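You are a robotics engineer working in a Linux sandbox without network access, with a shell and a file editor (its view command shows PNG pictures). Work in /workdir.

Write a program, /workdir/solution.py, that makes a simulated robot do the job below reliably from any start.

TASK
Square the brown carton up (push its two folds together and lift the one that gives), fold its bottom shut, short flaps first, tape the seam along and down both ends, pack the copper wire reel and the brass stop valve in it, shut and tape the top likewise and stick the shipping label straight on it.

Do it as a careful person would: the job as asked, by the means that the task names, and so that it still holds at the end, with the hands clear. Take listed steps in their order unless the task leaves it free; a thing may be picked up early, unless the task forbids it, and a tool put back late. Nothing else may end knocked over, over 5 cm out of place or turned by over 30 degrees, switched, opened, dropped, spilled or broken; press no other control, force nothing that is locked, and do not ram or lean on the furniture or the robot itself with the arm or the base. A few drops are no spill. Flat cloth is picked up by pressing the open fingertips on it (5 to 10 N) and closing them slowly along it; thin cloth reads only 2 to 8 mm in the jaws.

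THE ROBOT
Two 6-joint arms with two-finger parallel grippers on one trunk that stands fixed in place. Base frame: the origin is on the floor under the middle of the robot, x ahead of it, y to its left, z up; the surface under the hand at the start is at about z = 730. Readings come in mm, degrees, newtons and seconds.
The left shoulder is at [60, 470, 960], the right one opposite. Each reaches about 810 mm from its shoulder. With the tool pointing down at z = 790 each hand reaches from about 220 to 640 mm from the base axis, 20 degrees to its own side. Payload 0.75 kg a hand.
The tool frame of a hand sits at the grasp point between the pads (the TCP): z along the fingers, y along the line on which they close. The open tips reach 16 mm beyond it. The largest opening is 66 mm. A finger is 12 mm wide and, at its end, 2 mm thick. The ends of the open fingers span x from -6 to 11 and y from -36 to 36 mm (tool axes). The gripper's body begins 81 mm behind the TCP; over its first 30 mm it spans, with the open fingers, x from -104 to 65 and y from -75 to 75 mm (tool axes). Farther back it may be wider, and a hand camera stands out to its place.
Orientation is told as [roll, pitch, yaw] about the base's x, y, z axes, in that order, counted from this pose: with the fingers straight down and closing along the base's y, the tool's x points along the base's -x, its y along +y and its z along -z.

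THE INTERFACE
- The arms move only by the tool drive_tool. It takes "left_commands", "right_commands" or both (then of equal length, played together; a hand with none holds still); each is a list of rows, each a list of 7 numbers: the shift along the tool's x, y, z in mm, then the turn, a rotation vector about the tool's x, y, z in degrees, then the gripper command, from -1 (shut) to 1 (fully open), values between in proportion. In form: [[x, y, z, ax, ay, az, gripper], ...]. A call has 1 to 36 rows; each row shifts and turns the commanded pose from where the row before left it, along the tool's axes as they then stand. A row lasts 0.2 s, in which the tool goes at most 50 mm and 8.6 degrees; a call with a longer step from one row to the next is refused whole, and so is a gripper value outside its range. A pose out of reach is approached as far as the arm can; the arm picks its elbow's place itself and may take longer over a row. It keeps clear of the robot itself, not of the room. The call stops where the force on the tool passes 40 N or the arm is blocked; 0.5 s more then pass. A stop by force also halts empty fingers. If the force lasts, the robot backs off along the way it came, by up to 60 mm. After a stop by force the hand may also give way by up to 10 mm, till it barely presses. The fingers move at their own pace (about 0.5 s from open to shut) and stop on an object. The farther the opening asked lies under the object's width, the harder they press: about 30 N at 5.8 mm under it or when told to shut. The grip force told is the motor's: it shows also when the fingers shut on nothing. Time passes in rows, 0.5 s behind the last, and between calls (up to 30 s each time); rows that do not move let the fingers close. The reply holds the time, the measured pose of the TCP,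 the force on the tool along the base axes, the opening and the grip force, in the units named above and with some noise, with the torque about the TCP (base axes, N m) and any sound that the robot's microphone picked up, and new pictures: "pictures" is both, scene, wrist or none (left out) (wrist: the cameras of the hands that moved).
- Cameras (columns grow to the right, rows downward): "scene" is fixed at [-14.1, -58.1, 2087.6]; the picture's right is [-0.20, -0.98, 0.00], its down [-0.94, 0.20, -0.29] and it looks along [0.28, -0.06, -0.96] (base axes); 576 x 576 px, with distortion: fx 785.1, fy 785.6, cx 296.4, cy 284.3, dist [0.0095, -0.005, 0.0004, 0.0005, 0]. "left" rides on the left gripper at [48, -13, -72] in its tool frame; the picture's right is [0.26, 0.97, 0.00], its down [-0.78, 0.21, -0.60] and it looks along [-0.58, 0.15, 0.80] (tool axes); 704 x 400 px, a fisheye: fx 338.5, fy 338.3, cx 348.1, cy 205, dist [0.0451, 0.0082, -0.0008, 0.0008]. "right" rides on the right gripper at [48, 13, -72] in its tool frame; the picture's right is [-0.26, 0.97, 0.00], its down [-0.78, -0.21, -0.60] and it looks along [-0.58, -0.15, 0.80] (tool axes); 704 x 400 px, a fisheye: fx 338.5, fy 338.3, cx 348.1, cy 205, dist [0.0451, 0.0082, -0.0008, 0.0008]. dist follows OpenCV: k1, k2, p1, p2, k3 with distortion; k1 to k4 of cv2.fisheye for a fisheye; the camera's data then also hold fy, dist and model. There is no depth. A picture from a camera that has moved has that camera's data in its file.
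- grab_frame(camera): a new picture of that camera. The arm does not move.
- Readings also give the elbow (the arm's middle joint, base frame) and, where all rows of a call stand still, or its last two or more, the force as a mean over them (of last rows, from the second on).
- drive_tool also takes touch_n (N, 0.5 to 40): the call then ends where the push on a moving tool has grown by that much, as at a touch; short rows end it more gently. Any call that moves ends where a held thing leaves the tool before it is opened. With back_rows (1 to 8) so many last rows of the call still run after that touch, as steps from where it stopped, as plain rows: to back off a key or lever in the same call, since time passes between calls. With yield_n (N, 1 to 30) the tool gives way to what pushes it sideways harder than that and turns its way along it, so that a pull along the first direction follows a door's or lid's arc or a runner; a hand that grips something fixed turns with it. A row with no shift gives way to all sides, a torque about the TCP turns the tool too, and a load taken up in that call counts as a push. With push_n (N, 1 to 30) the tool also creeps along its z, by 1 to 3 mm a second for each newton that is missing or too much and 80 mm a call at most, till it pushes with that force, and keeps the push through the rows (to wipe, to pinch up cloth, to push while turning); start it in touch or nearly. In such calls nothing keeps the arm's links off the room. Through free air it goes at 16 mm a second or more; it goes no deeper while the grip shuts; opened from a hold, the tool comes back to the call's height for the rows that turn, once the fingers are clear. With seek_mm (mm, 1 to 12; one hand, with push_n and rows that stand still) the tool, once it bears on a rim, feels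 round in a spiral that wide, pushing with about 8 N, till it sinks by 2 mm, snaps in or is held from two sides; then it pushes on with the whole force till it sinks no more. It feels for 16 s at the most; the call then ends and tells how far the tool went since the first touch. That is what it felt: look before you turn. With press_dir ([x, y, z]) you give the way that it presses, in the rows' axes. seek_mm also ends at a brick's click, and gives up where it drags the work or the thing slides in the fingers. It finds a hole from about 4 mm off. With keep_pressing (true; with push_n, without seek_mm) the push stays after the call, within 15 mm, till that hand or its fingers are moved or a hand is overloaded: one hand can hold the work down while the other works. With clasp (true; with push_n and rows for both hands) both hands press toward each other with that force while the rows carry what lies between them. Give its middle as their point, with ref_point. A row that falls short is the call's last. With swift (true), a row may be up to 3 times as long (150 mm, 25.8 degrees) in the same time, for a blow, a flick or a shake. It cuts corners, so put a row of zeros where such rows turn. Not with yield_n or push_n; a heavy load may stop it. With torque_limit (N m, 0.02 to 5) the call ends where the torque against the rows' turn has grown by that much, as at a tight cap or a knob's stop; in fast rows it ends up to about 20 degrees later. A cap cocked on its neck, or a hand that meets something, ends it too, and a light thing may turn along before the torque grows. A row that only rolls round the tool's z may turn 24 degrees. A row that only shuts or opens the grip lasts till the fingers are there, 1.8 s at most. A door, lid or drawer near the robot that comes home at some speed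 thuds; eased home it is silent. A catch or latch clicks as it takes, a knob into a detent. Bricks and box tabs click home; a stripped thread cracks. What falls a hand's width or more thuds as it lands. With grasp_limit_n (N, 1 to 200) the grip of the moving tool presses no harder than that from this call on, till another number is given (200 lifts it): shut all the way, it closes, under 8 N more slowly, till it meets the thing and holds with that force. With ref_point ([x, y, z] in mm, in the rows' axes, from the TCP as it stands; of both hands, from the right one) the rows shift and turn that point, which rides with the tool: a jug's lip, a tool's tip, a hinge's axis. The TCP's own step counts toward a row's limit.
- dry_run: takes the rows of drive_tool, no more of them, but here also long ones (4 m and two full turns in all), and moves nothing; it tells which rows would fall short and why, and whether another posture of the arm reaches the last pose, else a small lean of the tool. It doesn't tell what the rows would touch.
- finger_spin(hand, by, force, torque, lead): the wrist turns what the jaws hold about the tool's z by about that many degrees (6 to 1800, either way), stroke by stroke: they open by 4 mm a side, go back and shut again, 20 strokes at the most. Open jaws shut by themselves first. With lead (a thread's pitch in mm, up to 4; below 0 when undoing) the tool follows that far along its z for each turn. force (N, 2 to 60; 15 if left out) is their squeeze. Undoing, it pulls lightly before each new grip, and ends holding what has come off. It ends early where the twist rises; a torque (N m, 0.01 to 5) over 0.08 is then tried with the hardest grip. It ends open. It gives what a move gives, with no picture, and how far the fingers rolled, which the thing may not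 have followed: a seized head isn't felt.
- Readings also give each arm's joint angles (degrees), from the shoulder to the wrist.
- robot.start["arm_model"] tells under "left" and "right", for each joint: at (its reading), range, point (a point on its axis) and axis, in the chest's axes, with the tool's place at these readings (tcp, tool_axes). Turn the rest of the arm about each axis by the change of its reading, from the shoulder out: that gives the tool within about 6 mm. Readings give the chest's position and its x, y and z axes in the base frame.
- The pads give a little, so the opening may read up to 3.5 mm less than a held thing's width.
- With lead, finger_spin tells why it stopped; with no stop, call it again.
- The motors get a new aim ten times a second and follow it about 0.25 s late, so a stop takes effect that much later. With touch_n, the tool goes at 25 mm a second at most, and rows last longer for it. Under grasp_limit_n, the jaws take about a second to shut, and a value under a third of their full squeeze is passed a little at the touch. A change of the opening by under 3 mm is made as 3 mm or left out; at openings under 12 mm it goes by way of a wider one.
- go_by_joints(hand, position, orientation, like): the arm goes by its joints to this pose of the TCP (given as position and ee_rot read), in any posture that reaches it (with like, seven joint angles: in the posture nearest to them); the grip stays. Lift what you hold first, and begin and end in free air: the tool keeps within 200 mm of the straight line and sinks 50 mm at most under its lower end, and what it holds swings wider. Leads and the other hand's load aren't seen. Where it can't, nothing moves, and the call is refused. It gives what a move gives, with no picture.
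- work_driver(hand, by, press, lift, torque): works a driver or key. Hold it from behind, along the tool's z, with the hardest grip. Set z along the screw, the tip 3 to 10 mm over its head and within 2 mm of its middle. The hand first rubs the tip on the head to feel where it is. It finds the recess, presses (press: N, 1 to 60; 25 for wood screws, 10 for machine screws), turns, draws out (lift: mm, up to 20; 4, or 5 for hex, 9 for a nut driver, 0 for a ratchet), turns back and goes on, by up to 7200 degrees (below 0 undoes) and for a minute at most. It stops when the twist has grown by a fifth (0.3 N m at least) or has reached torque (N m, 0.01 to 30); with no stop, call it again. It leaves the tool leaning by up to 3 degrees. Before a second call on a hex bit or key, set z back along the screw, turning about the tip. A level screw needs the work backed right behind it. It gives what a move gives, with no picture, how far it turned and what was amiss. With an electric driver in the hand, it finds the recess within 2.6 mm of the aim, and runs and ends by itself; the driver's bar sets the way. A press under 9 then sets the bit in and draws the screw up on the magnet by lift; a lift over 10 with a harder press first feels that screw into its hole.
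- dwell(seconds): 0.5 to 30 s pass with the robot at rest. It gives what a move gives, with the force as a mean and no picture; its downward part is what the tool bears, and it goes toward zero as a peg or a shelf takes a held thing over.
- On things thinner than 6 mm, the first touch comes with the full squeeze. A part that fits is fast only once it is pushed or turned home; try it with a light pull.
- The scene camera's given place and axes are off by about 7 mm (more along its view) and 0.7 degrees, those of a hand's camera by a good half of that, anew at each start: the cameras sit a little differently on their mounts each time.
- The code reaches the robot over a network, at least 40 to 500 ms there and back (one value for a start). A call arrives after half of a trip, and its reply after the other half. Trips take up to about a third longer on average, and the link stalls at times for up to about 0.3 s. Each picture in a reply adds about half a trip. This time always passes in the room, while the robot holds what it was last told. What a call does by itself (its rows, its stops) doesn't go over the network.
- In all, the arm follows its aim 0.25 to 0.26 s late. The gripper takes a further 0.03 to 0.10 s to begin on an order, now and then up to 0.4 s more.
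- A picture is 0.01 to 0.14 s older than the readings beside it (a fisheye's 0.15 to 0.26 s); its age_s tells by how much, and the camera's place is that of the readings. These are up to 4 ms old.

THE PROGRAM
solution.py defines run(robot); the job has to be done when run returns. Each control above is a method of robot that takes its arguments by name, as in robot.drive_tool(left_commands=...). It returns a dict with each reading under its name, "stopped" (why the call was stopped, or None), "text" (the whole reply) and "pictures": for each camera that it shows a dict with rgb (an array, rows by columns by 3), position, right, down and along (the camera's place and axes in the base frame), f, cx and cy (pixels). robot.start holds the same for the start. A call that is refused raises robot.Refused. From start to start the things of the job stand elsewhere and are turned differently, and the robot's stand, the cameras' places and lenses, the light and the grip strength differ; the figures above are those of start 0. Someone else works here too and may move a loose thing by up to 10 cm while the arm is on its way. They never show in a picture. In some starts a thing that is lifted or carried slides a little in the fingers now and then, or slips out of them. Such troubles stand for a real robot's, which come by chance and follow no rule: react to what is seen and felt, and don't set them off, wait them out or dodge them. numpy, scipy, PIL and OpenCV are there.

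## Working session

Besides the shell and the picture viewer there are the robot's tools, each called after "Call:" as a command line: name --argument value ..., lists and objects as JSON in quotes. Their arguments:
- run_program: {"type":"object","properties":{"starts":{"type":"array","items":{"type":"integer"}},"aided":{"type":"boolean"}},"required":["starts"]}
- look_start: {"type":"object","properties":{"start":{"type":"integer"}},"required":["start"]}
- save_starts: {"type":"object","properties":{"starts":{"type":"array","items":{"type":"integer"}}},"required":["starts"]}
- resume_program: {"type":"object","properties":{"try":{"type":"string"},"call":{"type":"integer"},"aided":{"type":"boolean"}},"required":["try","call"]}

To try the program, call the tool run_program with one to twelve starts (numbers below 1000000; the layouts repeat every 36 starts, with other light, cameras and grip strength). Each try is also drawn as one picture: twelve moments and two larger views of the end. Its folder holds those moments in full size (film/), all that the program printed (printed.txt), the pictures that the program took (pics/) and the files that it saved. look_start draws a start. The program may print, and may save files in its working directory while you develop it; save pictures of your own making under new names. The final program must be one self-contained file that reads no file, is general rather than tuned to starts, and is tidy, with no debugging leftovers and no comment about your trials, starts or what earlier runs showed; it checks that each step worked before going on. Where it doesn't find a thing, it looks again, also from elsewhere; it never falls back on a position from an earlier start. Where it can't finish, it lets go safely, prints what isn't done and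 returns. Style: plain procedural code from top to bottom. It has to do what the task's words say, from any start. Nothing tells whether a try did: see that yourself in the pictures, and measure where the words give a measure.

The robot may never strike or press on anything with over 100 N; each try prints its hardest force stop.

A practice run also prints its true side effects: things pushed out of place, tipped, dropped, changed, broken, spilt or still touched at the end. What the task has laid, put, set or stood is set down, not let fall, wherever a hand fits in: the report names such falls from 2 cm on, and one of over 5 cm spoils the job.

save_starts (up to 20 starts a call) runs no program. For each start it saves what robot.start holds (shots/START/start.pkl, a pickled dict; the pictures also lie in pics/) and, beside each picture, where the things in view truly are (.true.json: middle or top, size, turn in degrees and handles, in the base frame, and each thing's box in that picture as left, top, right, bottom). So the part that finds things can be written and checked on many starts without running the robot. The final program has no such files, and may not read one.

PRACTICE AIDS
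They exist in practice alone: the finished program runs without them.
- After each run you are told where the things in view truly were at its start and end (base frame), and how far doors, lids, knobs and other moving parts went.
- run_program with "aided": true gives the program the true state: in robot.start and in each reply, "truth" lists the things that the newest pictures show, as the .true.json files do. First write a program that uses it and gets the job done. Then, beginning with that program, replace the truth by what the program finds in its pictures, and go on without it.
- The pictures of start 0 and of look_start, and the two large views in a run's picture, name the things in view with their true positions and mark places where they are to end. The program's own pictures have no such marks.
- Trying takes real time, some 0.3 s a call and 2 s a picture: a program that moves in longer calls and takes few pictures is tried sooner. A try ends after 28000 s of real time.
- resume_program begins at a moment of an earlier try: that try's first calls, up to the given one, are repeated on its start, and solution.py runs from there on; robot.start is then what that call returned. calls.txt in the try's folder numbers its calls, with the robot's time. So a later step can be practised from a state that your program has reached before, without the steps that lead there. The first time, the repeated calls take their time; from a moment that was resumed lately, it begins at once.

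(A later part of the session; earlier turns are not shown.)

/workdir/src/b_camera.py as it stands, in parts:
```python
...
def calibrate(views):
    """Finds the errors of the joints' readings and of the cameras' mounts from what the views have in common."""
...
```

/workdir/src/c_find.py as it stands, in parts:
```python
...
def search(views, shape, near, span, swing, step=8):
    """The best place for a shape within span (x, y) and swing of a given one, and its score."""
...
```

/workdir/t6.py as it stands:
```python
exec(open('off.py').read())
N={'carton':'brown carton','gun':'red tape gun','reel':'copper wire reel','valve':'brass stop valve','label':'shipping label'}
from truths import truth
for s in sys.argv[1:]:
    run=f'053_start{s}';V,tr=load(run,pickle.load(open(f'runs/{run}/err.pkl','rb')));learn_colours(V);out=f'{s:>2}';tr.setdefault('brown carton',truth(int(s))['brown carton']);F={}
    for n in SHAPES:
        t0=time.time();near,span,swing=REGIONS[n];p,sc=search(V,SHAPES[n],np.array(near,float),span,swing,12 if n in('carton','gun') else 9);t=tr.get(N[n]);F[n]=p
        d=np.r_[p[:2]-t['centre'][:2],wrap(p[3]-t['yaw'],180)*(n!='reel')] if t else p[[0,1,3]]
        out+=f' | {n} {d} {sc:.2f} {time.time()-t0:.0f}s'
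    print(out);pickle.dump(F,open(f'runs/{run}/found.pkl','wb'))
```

```bash
cd /workdir
for r in 026 027 028 029; do ls -d runs/${r}_*; head -3 runs/${r}_start1/say.txt | cut -c1-150; done; cat runs/029_start1/say.txt | cut -c1-210; sed -n '/^def main/,$p' runs/028_start1/solution.py;  cut -c1-100 runs/029_start1/calls.txt | head -14; cat runs/023_start1/say.txt | cut -c1-170 | head -16
```

```text
runs/026_start1
#1 3.9  |l [450.  19. 837.] e[-3. -2. -4.] F[-8.  9.  2.] w0 |r [ 450. -286.  855.] e[-1.  0. -2.] F[ 7.  1. -4.] w0  lw=2 rton[470.  20. 732.]y-90t0
#2 6.1  |l [450.  19. 762.] e[-3. -1. -2.] F[-3.  4.  6.] w0  lw=2 rton[470.  20. 732.]y-90t0
#3 8.4  |l [450.  19. 745.] e[-0. -4. 15.] F[-10.  10.  22.] w0  lw=2 rton[473.  17. 732.]y-90t0
runs/027_start1
#1 3.4  |l [440.  69. 837.] e[-2. -3. -4.] F[-6.  7.  2.] w0 |r [ 450. -286.  955.] e[ 0. -2. -2.] F[ 7.  1. -2.] w0  lw=2 rton[470.  20. 732.]y-90t0
#2 5.3  |l [440.  64. 786.] e[ 0.  0. -3.] F[-8. 11.  2.] w0  lw=2 rton[470.  20. 732.]y-90t0
ERROR unreachable left [440.  64. 744.] [  0.  15. -90.] [ 50.  70.  33. -10.  89. -38.] from [ 50.  70.  33. -10.  89. -39.]
runs/028_start1
#1 3.5  |l [420.  90. 837.] e[-1. -2. -4.] F[-5.  6.  2.] w0 |r [ 450. -286.  955.] e[-0. -2. -2.] F[ 7.  1. -2.] w0  lw=2 rton[470.  20. 732.]y-90t0
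#2 5.3  |l [424.  86. 786.] e[ 1.  1. -3.] F[-7.  9.  2.] w0  lw=2 rton[470.  20. 732.]y-90t0
#3 8.8 el 103 -1 |l [424.  86. 744.] e[ 3. -1. 12.] F[-9.  9. 19.] w0  lw=2 rton[472.  18. 732.]y-90t0
runs/029_start1
#1 24.5  |l [390.  31. 939.] e[4. 7. 7.] F[-4. 12.  3.] w40 |r [ 390. -141.  939.] e[ 5. -8. -8.] F[ -4. -11.   0.] w40  ft=1 lw=135 rton[407. -45. 85
      gap 155.7 diag 155.7 th 135.0 box-mid [11. -0. -8.]
#2 26.3  |l [390.  17. 974.] e[21. 21.  4.] F[ 0. 17. -2.] w40 |r [ 390. -127.  974.] e[ 15. -23. -16.] F[ -1. -16.  -8.] w40  ft=1 lw=135 rton[420. -
#1 24.5  |l [390.  31. 939.] e[4. 7. 7.] F[-4. 12.  3.] w40 |r [ 390. -141.  939.] e[ 5. -8. -8.] F[ -4. -11.   0.] w40  ft=1 lw=135 rton[407. -45. 854.]y-88t53 rw=135
      gap 155.7 diag 155.7 th 135.0 box-mid [11. -0. -8.]
#2 26.3  |l [390.  17. 974.] e[21. 21.  4.] F[ 0. 17. -2.] w40 |r [ 390. -127.  974.] e[ 15. -23. -16.] F[ -1. -16.  -8.] w40  ft=1 lw=135 rton[420. -44. 883.]y-93t54 rw=135
      gap 156.7 diag 155.7 th 135.0 box-mid [11. -1. -8.]
#3 29.0  |l [390.  17. 973.] e[29. 26.  9.] F[-2. 17.  4.] w40 |r [ 390. -127.  973.] e[ 12. -18. -10.] F[ -8. -16.  -1.] w40  ft=1 lw=135 rton[361. -34. 907.]y-138t68 rw=135
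      gap 157.8 diag 155.7 th 135.0 box-mid [  3.   0. -14.]
#4 31.8  |l [388.  17. 973.] e[31. 28.  1.] F[ 4. 14. -1.] w40 |r [ 388. -127.  973.] e[ 15. -17.  -3.] F[ -1. -13.   4.] w40  ft=1 lw=135 rton[333. -36. 962.]y-144t91 rw=135
      gap 157.9 diag 155.7 th 135.0 box-mid [ -6.   1. -12.]
      gap 158.0 diag 155.7 th 135.0 box-mid [ -6.   1. -11.]
#7 43.0  |l [435.  -9. 908.] e[34. 29.  4.] F[-0.  9. -1.] w40 |r [ 355. -127.  908.] e[-9.  5. -3.] F[-4. -5.  4.] w40  ft=1 lw=135 rton[357.   9. 898.]y177t92 rw=135
      gap 159.5 diag 155.7 th 135.0 box-mid [ -5.   5. -11.]
#8 45.6  |l [435.  -9. 859.] e[16. 10. 14.] F[-4.  6.  6.] w40 |r [ 355. -127.  859.] e[-3.  3. -2.] F[-3. -6.  5.] w40  lw=135 rton[378.   4. 856.]y165t90 rw=135
      gap 130.3 diag 155.7 th 135.0 box-mid [ 8.  1. -9.]
#9 47.1  |l [453.  14. 857.] e[-3. -2.  9.] F[-7.  4.  3.] w40 |r [ 338. -149.  857.] e[-3.  2. -2.] F[1. 2. 2.] w40  lw=116 rton[387.   5. 856.]y171t90 rw=116
      gap 165.5 diag 203.8 th 116.4 box-mid [11.  2. -4.]
#10 48.9  |l [468.  34. 857.] e[-4. -3.  8.] F[-7.  3.  4.] w40 |r [ 323. -170.  857.] e[-2.  2. -3.] F[2. 2. 1.] w40  lw=100 rton[401.   9. 856.]y176t90 rw=100
      gap 214.7 diag 244.0 th 99.9 box-mid [12.  3. -4.]
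#11 50.2  |l [482.  53. 857.] e[-4. -4.  9.] F[-8.  3.  3.] w40 |r [ 309. -188.  857.] e[-2.  2. -1.] F[1. 3. 2.] w40  lw=100 rton[401.   9. 856.]y176t90 rw=100
      gap 259.7 diag 244.0 th 99.9 box-mid [12.  3. -5.]
#12 51.6  |l [494.  68. 857.] e[-3. -4.  8.] F[-9.  2.  4.] w40 |r [ 297. -204.  857.] e[ 2.  6. -1.] F[2. 2. 2.] w40  lw=100 rton[401.   9. 856.]y176t90 rw=100
      gap 294.9 diag 244.0 th 99.9 box-mid [ 9.  2. -4.]
#13 52.5  |l [503.  81. 857.] e[ -6. -10.   8.] F[-9.  3.  4.] w40 |r [ 288. -216.  857.] e[11. 18. -1.] F[2. 2. 2.] w40  lw=100 rton[401.   9. 856.]y176t90 rw=100
      gap 304.1 diag 244.0 th 99.9 box-mid [ 7. -2. -4.]
[409. -68. 856.] 176.0 -84.02998401914299
def main(robot):
    S['watch']=['brown carton']
    P=np.array([420,90,741.])
    goj(stick(P+80*Z,-50,85),stick([450,-280,940],90,60),grip={'left':-1,'right':-1})
    for el,g,dz in((103,-1,12),(103,1,12),(70,1,14),(70,1,4),(90,1,10)):
        go(stick(P+30*Z,-50,el),step=10,grip={'left':g})
        go(stick(P-dz*Z,-50,el),step=4,still=3,lead=False,pictures='scene',tag=f'el {el} {g}')
        go(stick(P-dz*Z-35*X,-50,el),step=4,still=3,lead=False,pictures='scene',tag='drag -x')
        go(stick(P-dz*Z+10*X,-50,el),step=4,still=3,lead=False,pictures='scene',tag='drag +x')
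        go(stick(P+30*Z,-50,el),step=10)
1 3.9 s drive_tool
2 6.1 s drive_tool
3 7.8 s drive_tool
4 9.4 s drive_tool
5 11.1 s drive_tool
6 14.8 s drive_tool
7 17.7 s drive_tool
8 21.4 s drive_tool
9 24.5 s drive_tool
10 26.3 s drive_tool
11 29.0 s drive_tool
12 31.8 s drive_tool
13 40.5 s dwell
14 40.7 s grab_frame
ft=1 lw=135 rton[413. -51. 807.]y-101t44 [-2.  8.  4.] [-4. -6.  4.]
      gap 160.1 th 135.0
ft=1 lw=135 rton[413. -52. 807.]y-101t44 [-1.  9.  4.] [-2. -6.  5.]
      gap 160.5 th 135.0
ft=1 lw=135 rton[413. -52. 806.]y-101t43 [-0.  8.  2.] [-2. -6.  4.]
      gap 160.7 th 135.0
#7 70.6  |l [404.  66. 864.] e[-15. -10. -12.] F[ 5. -2. -6.] w40 |r [ 388. -165.  863.] e[-2.  2. -3.] F[ 4.  0. -2.] w39  ft=1 lw=124 rton[404. -47. 801.]y-96t39
      gap 187.1 th 124.5
#8 72.3  |l [404.  86. 862.] e[-16. -11. -13.] F[ 5. -4. -7.] w40 |r [ 388. -185.  861.] e[-3.  2. -5.] F[ 4.  2. -4.] w39  ft=1 lw=109 rton[401. -30. 801.]y-97t36
      gap 226.0 th 108.9
#9 74.1  |l [404. 106. 860.] e[-15. -11. -11.] F[ 5. -3. -5.] w40 |r [ 388. -205.  859.] e[-3.  3. -4.] F[ 3.  2. -4.] w39  ft=1 lw=81 rton[402.  -7. 783.]y-96t28
      gap 265.3 th 80.6
#10 75.8  |l [404. 126. 858.] e[-14. -11. -11.] F[ 5. -2. -6.] w40 |r [ 388. -225.  857.] e[-1.  2. -3.] F[ 4.  1. -3.] w39  ft=1 lw=73 rton[401.  -1. 777.]y-95t24
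      gap 305.4 th 73.0
#11 77.5  |l [404. 146. 856.] e[-13. -12.  -9.] F[ 5. -2. -6.] w40 |r [ 388. -245.  855.] e[-1.  3. -2.] F[ 2.  0. -1.] w39  lw=76 rton[402.  13. 732.]y-95t0 rw=76
      gap 344.2 th 75.7
```

```bash
cd /workdir; ls; ls src; wc -l src/*; cat src/a_base.py
```

```text
cam.py
col.py
dv.py
e10.py
e11.py
e11b.py
e12.py
e13.py
e14.py
e15.py
e16.py
e17.py
e18.py
e19.py
e2.py
e20.py
e21.py
e22.py
e23.py
e24.py
e25.py
e26.py
e27.py
e28.py
e29.py
e3.py
e30.py
e31.py
e32.py
e33.py
e34.py
e35.py
e36.py
e37.py
e38.py
e39.py
e4.py
e5.py
e6.py
e7.py
e8.py
e9.py
explore1.py
fake.py
fake2.py
fliplib.py
gunlib.py
kfit.py
kin.py
last.sh
lay.py
lib0.py
lib1.py
lib2.py
mk.sh
mont.py
off.py
pics
runs
sag.py
sag2.py
sfm.py
shots
solution.py
src
start0
stiff.py
survey_opt.py
survey_opt2.py
t.py
t1.py
t2.py
t3.py
t4.py
t5.py
t6.py
truths.py
v
a_base.py
b_camera.py
c_find.py
dev.py
  384 src/a_base.py
  179 src/b_camera.py
  181 src/c_find.py
   21 src/dev.py
  765 total
"""Erects a carton, tapes its bottom, packs it, tapes its top and labels it.

Lengths are in mm, angles in degrees, forces in N, places in the base frame. A pose is (position, axes);
a waypoint is a pose, with the force that the tool is to exert there as an optional third member.
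"""
import cv2
import numpy as np
from scipy.sparse import coo_matrix
from scipy.sparse.csgraph import connected_components
from scipy.spatial.transform import Rotation

X, Y, Z = np.eye(3)
LEFT, RIGHT = HANDS = ("left", "right")
SIDE = {LEFT: 1, RIGHT: -1}
OTHER = {LEFT: RIGHT, RIGHT: LEFT}
TABLE = 730.0
STATE = {}  # the robot, its last reply, and what has been found out about the room


class Trouble(Exception):
    """A step has not worked."""


# ---------------------------------------------------------------- geometry

def sin(angle):
    return np.sin(np.radians(angle))


def cos(angle):
    return np.cos(np.radians(angle))


def norm(v):
    return np.linalg.norm(v, axis=-1)


def unit(v):
    return np.asarray(v, float) / norm(v)[..., None]


def heading(angle):
    return np.stack([cos(angle), sin(angle), 0 * cos(angle)], -1)


def azimuth(v):
    return np.degrees(np.arctan2(v[1], v[0]))


def wrap(angle, period=360):
    return (angle + period / 2) % period - period / 2


def rot(axis, angle):
    x, y, z = unit(axis)
    k = np.array([[0, -z, y], [z, 0, -x], [-y, x, 0]])
    return np.eye(3) + sin(angle) * k + (1 - cos(angle)) * k @ k


def frame(z, x):
    """Axes with this z, and with x as near to the given one as can be."""
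    y = unit(np.cross(z, x))
    return np.column_stack([np.cross(y, unit(z)), y, unit(z)])


def moved(pose, shift):
    return (pose[0] + shift, *pose[1:])


def grid(*ranges):
    return np.stack(np.meshgrid(*ranges, indexing="ij"), -1).reshape(-1, len(ranges)).astype(float)


# ---------------------------------------------------------------- the arms

LINKS = np.array([[0, 0, 0], [0, 0, 0], [60, 0, 300], [0, 0, 200], [0, 0, 100], [0, 0, 0]], float)
LOWEST = np.array([-175, -104, 2, -175, -105, -175.0])
HIGHEST = np.array([175, 70, 178, 175, 126, 175.0])
STIFFNESS = np.array([1.2, 4.2, 3.8, 0.7, 1.3, 0.19])  # N m per degree
DOWN = np.diag([-1.0, 1, -1])
TIP = np.array([2, 0, 16.0])
SHOULDER = {hand: (np.array([60.0, 470 * SIDE[hand], 960]), np.eye(3)) for hand in HANDS}  # as the readings have it
ARM = {hand: {} for hand in HANDS}


def chain(hand, q, shoulder=None):
    """The joints' points and axes, and the tool's pose, at the joint angles q."""
    (p, axes), points, directions = shoulder or ARM[hand]["shoulder"], [], []
    roll = -SIDE[hand] * Z
    for link, axis, angle in zip(LINKS, (roll, Y, Y, roll, Y, roll), q):
        p = p + axes @ link
        points.append(p)
        directions.append(axes @ axis)
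        axes = axes @ rot(axis, angle)
    return np.array(points), np.array(directions), p + 200 * axes[:, 2], axes


def forward(hand, q, shoulder=None):
    return chain(hand, q, shoulder)[2:]


def inverse(hand, pose, near=None, shoulder=None):
    """Joint angles for a pose, in the posture nearest to near; None if it is too far."""
    p, axes = shoulder or ARM[hand]["shoulder"]
    w = (pose[0] - 200 * pose[1][:, 2] - p) @ axes
    d, upper, fore, crank = norm(w), np.hypot(60, 300), 300, np.arctan2(60, 300)
    if not 60 < d < upper + fore - 0.5:
        return None
    q2 = np.arctan2(np.hypot(w[0], w[1]), w[2]) - np.arccos((upper**2 + d**2 - fore**2) / (2 * upper * d)) - crank
    q3 = np.pi - np.arccos((upper**2 + fore**2 - d**2) / (2 * upper * fore)) + crank
    m = (axes @ rot(Z, azimuth(w)) @ rot(Y, np.degrees(q2 + q3))).T @ pose[1]
    s = -SIDE[hand]
    q = np.degrees([s * np.arctan2(w[1], w[0]), q2, q3, s * np.arctan2(m[1, 2], m[0, 2]),
                    np.arccos(np.clip(m[2, 2], -1, 1)), s * np.arctan2(m[2, 1], -m[2, 0])])
    flipped = np.r_[q[:3], wrap(q[3] + 180), -q[4], wrap(q[5] + 180)]
    return q if near is None or np.abs(q - near).sum() <= np.abs(flipped - near).sum() else flipped


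def within(q, margin=0):
    return q is not None and (q > LOWEST + margin).all() and (q < HIGHEST - margin).all()


def lever(hand, q, point):
    """The matrix that turns a force at a point of the tool into joint torques."""
    points, axes, p, tool = chain(hand, q)
    return np.cross(axes, p + tool @ point - points) / 1000


def droop(hand, q):
    """How far the joints sag under the arm's weight and its load, and their dead band."""
    points, axes, _, tool = chain(hand, q)
    index = np.arange(6)[:, None]
    arms = (points[4] + tool @ [-15, 0, 80] - points
            + 0.7 * (points[4] - points) * (index < 3) + 0.8 * (points[2] - points) * (index < 2))
    moment = (np.cross(arms, -Z) * axes).sum(1) / 1000
    weight, middle = ARM[hand]["load"]
    sag = moment * [0, 1.22, 0.8, 5.5, 4, 0] - weight * lever(hand, q, middle) @ Z / STIFFNESS
    return sag, np.array([0.14, 0.27 + 0.57 * abs(moment[1]), 0.43, 0.22, 0.18, 0.2])


def read_joints(hand):
    """The joint angles as read, refined by the finer reading of the tool's pose."""
    reply = STATE["reply"]
    q = np.array(reply[hand + "_joint angles"])[[0, 1, 3, 4, 5, 6]]
    axes = Rotation.from_euler("xyz", reply[hand + "_ee_rot"], degrees=True).as_matrix() @ DOWN
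    fine = inverse(hand, (np.array(reply[hand + "_position"]), axes), q, SHOULDER[hand])
    return fine if fine is not None and np.abs(fine - q).max() < 0.5 else q


def joints(hand):
    return read_joints(hand) + ARM[hand]["offset"]


def actual(hand, point=TIP):
    """Where a point of the tool has got to."""
    p, axes = forward(hand, joints(hand))
    return p + axes @ point


def aimed(hand):
    return forward(hand, ARM[hand]["aim"])


def opening(hand):
    return STATE["reply"][hand + "_gripper_width"]


def heard(sound):
    return sound in STATE["sounds"]


def call(control, **arguments):
    reply = getattr(STATE["robot"], control)(**arguments)
    STATE["reply"] = {**STATE["reply"], **reply}
    STATE["sounds"] += str(reply.get("heard") or "")
    return reply


def anchor(hand):
    """Makes the commanded pose known, as that which keeps the arm where it is."""
    arm, q = ARM[hand], joints(hand)
    arm.update(aim=q, lead=np.zeros(6), push=np.zeros(3))
    p, axes = arm["command"] = forward(hand, q - arm["offset"] - droop(hand, q)[0], SHOULDER[hand])
    turn = Rotation.from_matrix(axes @ DOWN).as_euler("xyz", degrees=True)
    try:
        call("go_by_joints", hand=hand, position=p.tolist(), orientation=turn.tolist(),
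             like=list(STATE["reply"][hand + "_joint angles"]))
    except STATE["robot"].Refused:
        pass


def next_row(hand, q, push, lead):
    """The row that brings the soft arm to the joint angles q, pushing with the given force."""
    arm = ARM[hand]
    sag, band = droop(hand, q)
    if lead:
        arm["lead"] = np.clip(arm["lead"] + 2 * (q - arm["aim"]), -band, band)
    beyond = lever(hand, q, arm["point"]) @ push / STIFFNESS
    goal = forward(hand, q + arm["lead"] - arm["offset"] - sag + beyond, SHOULDER[hand])
    p, axes = arm["command"]
    shift = axes.T @ (goal[0] - p)
    turn = Rotation.from_matrix(axes.T @ goal[1]).as_rotvec(degrees=True)
    shift, turn = shift * 49.5 / max(norm(shift), 49.5), turn * 8.5 / max(norm(turn), 8.5)
    arm.update(aim=q, push=push, command=(p + axes @ shift, axes @ Rotation.from_rotvec(turn, True).as_matrix()))
    return [*shift.tolist(), *turn.tolist(), float(np.clip(arm["jaws"] / 33 - 1, -1, 1))]


def play(tracks, lead=True):
    """Plays a list of (joint angles, push) for each hand, a row for each."""
    for first in range(0, len(next(iter(tracks.values()))), 36):
        rows = {hand + "_commands": [next_row(hand, q, push, lead) for q, push in track[first:first + 36]]
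                for hand, track in tracks.items()}
        reply = call("drive_tool", **rows)
        if reply["stopped"] or "out of reach" in reply["text"]:
            for hand in HANDS:
                anchor(hand)
            raise Trouble(f"a move was cut short ({reply['stopped'] or 'out of reach'})")


def count_rows(a, b, step, turn):
    angle = np.degrees(np.arccos(np.clip((np.trace(a[1].T @ b[1]) - 1) / 2, -1, 1)))
    return int(np.ceil(max(norm(b[0] - a[0]) / step, angle / turn, 1)))


def go(left=None, right=None, step=25, turn=5, still=0, lead=True):
    """Moves the hands together in straight lines through their waypoints; step and turn are a row's."""
    ways = {hand: [way] if isinstance(way, tuple) else way for hand, way in zip(HANDS, (left, right)) if way}
    last = {hand: (*aimed(hand), ARM[hand]["push"]) for hand in ways}
    tracks = {hand: [(ARM[hand]["aim"], ARM[hand]["push"])] for hand in ways}
    for waypoints in zip(*ways.values()):
        goal = {hand: (*waypoint, np.zeros(3))[:3] for hand, waypoint in zip(ways, waypoints)}
        rows = max(max(count_rows(last[hand], goal[hand], step, turn),
                       int(np.ceil(norm(goal[hand][2] - last[hand][2]) / 3))) for hand in ways)
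        for hand, track in tracks.items():
            a, b = last[hand], goal[hand]
            twist = Rotation.from_matrix(a[1].T @ b[1]).as_rotvec()
            for k in np.arange(1, rows + 1) / rows:
                pose = a[0] + k * (b[0] - a[0]), a[1] @ Rotation.from_rotvec(k * twist).as_matrix()
                q = inverse(hand, pose, track[-1][0])
                if not within(q) or np.abs(q - track[-1][0]).max() > 60:
                    raise Trouble(f"the {hand} hand cannot reach {pose[0].round()}")
                track.append((q, a[2] + k * (b[2] - a[2])))
        last = goal
    play({hand: track[1:] + track[-1:] * still for hand, track in tracks.items()}, lead)


def set_jaws(hand, width, rows=3):
    """Opens or shuts the jaws with the arm at rest; with no rows, they move during the next move."""
    ARM[hand]["jaws"] = width
    if rows:
        play({hand: [(ARM[hand]["aim"], ARM[hand]["push"])] * rows})


def stick(tip, toward, slope, roll=0):
    """The pose with the fingertips at tip, pointing toward an azimuth and down by slope."""
    axes = frame(cos(slope) * heading(toward) - sin(slope) * Z, -sin(slope) * heading(toward) - cos(slope) * Z)
    axes = axes @ rot(Z, roll)
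    return tip - axes @ TIP, axes


# ---------------------------------------------------------------- keeping clear

def solid(middle, size, axes=np.eye(3)):
    return np.array(middle, float), axes, np.array(size, float) / 2


def shell(x0, x1, y0, y1, z0, z1, pitch=22):
    """Points on the surface of a block."""
    points = grid(*[np.linspace(a, b, int(np.ceil((b - a) / pitch)) + 1) for a, b in ((x0, x1), (y0, y1), (z0, z1))])
    return points[((points == [x0, y0, z0]) | (points == [x1, y1, z1])).any(1)]


FINGER = np.array([[x, y, z] for z in range(16, -53, -17)
                   for x in np.linspace(-3 - 0.37 * (16 - z), 8 + 0.32 * (16 - z), 3)
                   for y in (0, 2 + 0.37 * (16 - z))])
PALM = {hand: [shell(-25, 25, -76, 76, -99, -73), shell(-113, -60, -27, 27, -138, -93),
               shell(44, 65, -13 * SIDE[hand] - 14, -13 * SIDE[hand] + 14, -94, -72),
               shell(-60, -25, -20, 20, -133, -85), shell(-34, 34, -34, 34, -160, -100, 34)] for hand in HANDS}
ROOM = {"table": solid((600, 0, TABLE - 100), (900, 3000, 200)), "beam": solid((0, 0, 770), (350, 1400, 112)),
        **{hand: solid(SHOULDER[hand][0] - 110 * Z, (190, 190, 100)) for hand in HANDS}}


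def fingers(width):
    finger = FINGER + width / 2 * Y
    return [finger, finger * [1, -1, 1]]


def outline(hand, q, width=None):
    """Points all over the arm, the hand and what it carries, and a radius for each."""
    points, _, p, axes = chain(hand, q)
    parts = PALM[hand] + fingers(ARM[hand]["jaws"] if width is None else width) + ARM[hand]["carried"]
    tool = np.vstack(parts) @ axes.T + p
    links = np.vstack([np.linspace(points[1], points[2], 7)[1:], np.linspace(points[2], points[4], 9),
                       p - 170 * axes[:, 2]])
    return np.vstack([tool, links]), np.r_[np.zeros(len(tool)), np.full(len(links), 40.0)]


def distance(points, block):
    beyond = np.abs((points - block[0]) @ block[1]) - block[2]
    return norm(np.maximum(beyond, 0)) + np.minimum(beyond.max(-1), 0)


def gap(points, radii, solids):
    return min((distance(points, block) - radii).min() for block in solids)


def arm_solids(hand, q):
    points, _, p, axes = chain(hand, q)
    parts = [((0, 0, -28), (56, 90, 90)), ((20, 0, -86), (90, 152, 28)), ((-45, 0, -115), (140, 60, 55)),
             ((0, 0, -165), (76, 76, 130))]
    parts += [((part.max(0) + part.min(0)) / 2, np.ptp(part, axis=0)) for part in ARM[hand]["carried"]]
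    links = [solid((a + b) / 2, (70, 70, norm(b - a) + 60), frame(b - a, np.cross(b - a, Z) + 1e-6))
             for a, b in (points[[1, 2]], points[[2, 4]])]
    return [solid(p + axes @ middle, size, axes) for middle, size in parts] + links


def joint_rows(hand, a, b):
    rows = 1
    while True:
        angles = np.linspace(a, b, rows + 1)
        poses = [forward(hand, q) for q in angles]
        if all(count_rows(u, v, 42, 7.5) == 1 for u, v in zip(poses, poses[1:])):
            return list(angles[1:])
        rows += 1 + rows // 8


def route(hand, a, b, solids):
    """Joint angles, row by row, that lead from a to b around the solids."""
    ends = [(points, gap(points, radii, solids)) for points, radii in (outline(hand, a), outline(hand, b))]

    def free(u, v):
        for q in np.linspace(u, v, int(np.abs(v - u).max() / 3) + 2):
            points, radii = outline(hand, q)
            if gap(points, radii, solids) < min(30, *[g - 3 + 0.15 * norm(points - end).max() for end, g in ends]):
                return False
        return True

    def around(q):
        p, axes = forward(hand, q)
        home = unit((SHOULDER[hand][0] - p) * [1, 1, 0])
        near = [inverse(hand, (p + k * way, axes), q)
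                for k in (50, 100, 160, 230) for way in (Z, -axes[:, 2], unit(Z + home), home)]
        return [q] + [c for c in near if within(c) and np.abs(c - q).max() < 70 and free(q, c)][:8]

    def length(way):
        return np.abs(np.diff(way, axis=0) * [2, 2, 2, 1, 1, 0.5]).max(1).sum()

    ways = [[a, b]]
    if not free(a, b):
        starts, goals, mean = around(a), around(b), (a + b) / 2
        high = [np.r_[mean[0] - back, lift, mean[3:]] for back in (0, 25, 50) for lift in ((-10, 80), (-35, 100))]
        ways = sorted(([a, u, v, b] for u in starts for v in goals), key=length)
        ways += sorted(([a, u, m, v, b] for u in starts[:5] for v in goals[:5] for m in high), key=length)
    for way in ways:
        if all(free(u, v) for u, v in zip(way[1:-2], way[2:-1])):
            return [q for u, v in zip(way, way[1:]) if norm(u - v) > 1e-6 for q in joint_rows(hand, u, v)] or [b]
    raise Trouble(f"there is no free way for the {hand} hand")


def travel(left=None, right=None):
    """Brings the hands through free air to poses or joint angles, together where their ways lie apart."""
    goals = {hand: inverse(hand, goal) if isinstance(goal, tuple) else np.array(goal, float)
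             for hand, goal in zip(HANDS, (left, right)) if goal is not None}
    for hand, q in goals.items():
        if not within(q):
            raise Trouble(f"a place is out of the {hand} hand's reach")
    room = list(ROOM.values())
    if len(goals) == 2:
        ways = {hand: route(hand, ARM[hand]["aim"], goals[hand], room) for hand in HANDS}
        rows = max(map(len, ways.values()))
        ways = {hand: way + way[-1:] * (rows - len(way)) for hand, way in ways.items()}
        apart = [gap(*outline(LEFT, a), arm_solids(RIGHT, b)) for a, b in zip(ways[LEFT], ways[RIGHT])]
        if min(apart) > min(40, apart[0] - 3, apart[-1] - 3):
            return play({hand: [(q, np.zeros(3)) for q in way] for hand, way in ways.items()})
    for hand in sorted(goals, key=lambda h: -gap(*outline(h, goals[h]), arm_solids(OTHER[h], ARM[OTHER[h]]["aim"]))):
        way = route(hand, ARM[hand]["aim"], goals[hand], room + arm_solids(OTHER[hand], ARM[OTHER[hand]]["aim"]))
        play({hand: [(q, np.zeros(3)) for q in way]})


def wake(robot):
    STATE.update(robot=robot, reply=robot.start, sounds="", errors=np.zeros(42))
    for hand in HANDS:
        ARM[hand].update(offset=np.zeros(6), shoulder=SHOULDER[hand], jaws=66, point=TIP, load=(0, TIP), carried=[])
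        anchor(hand)
```

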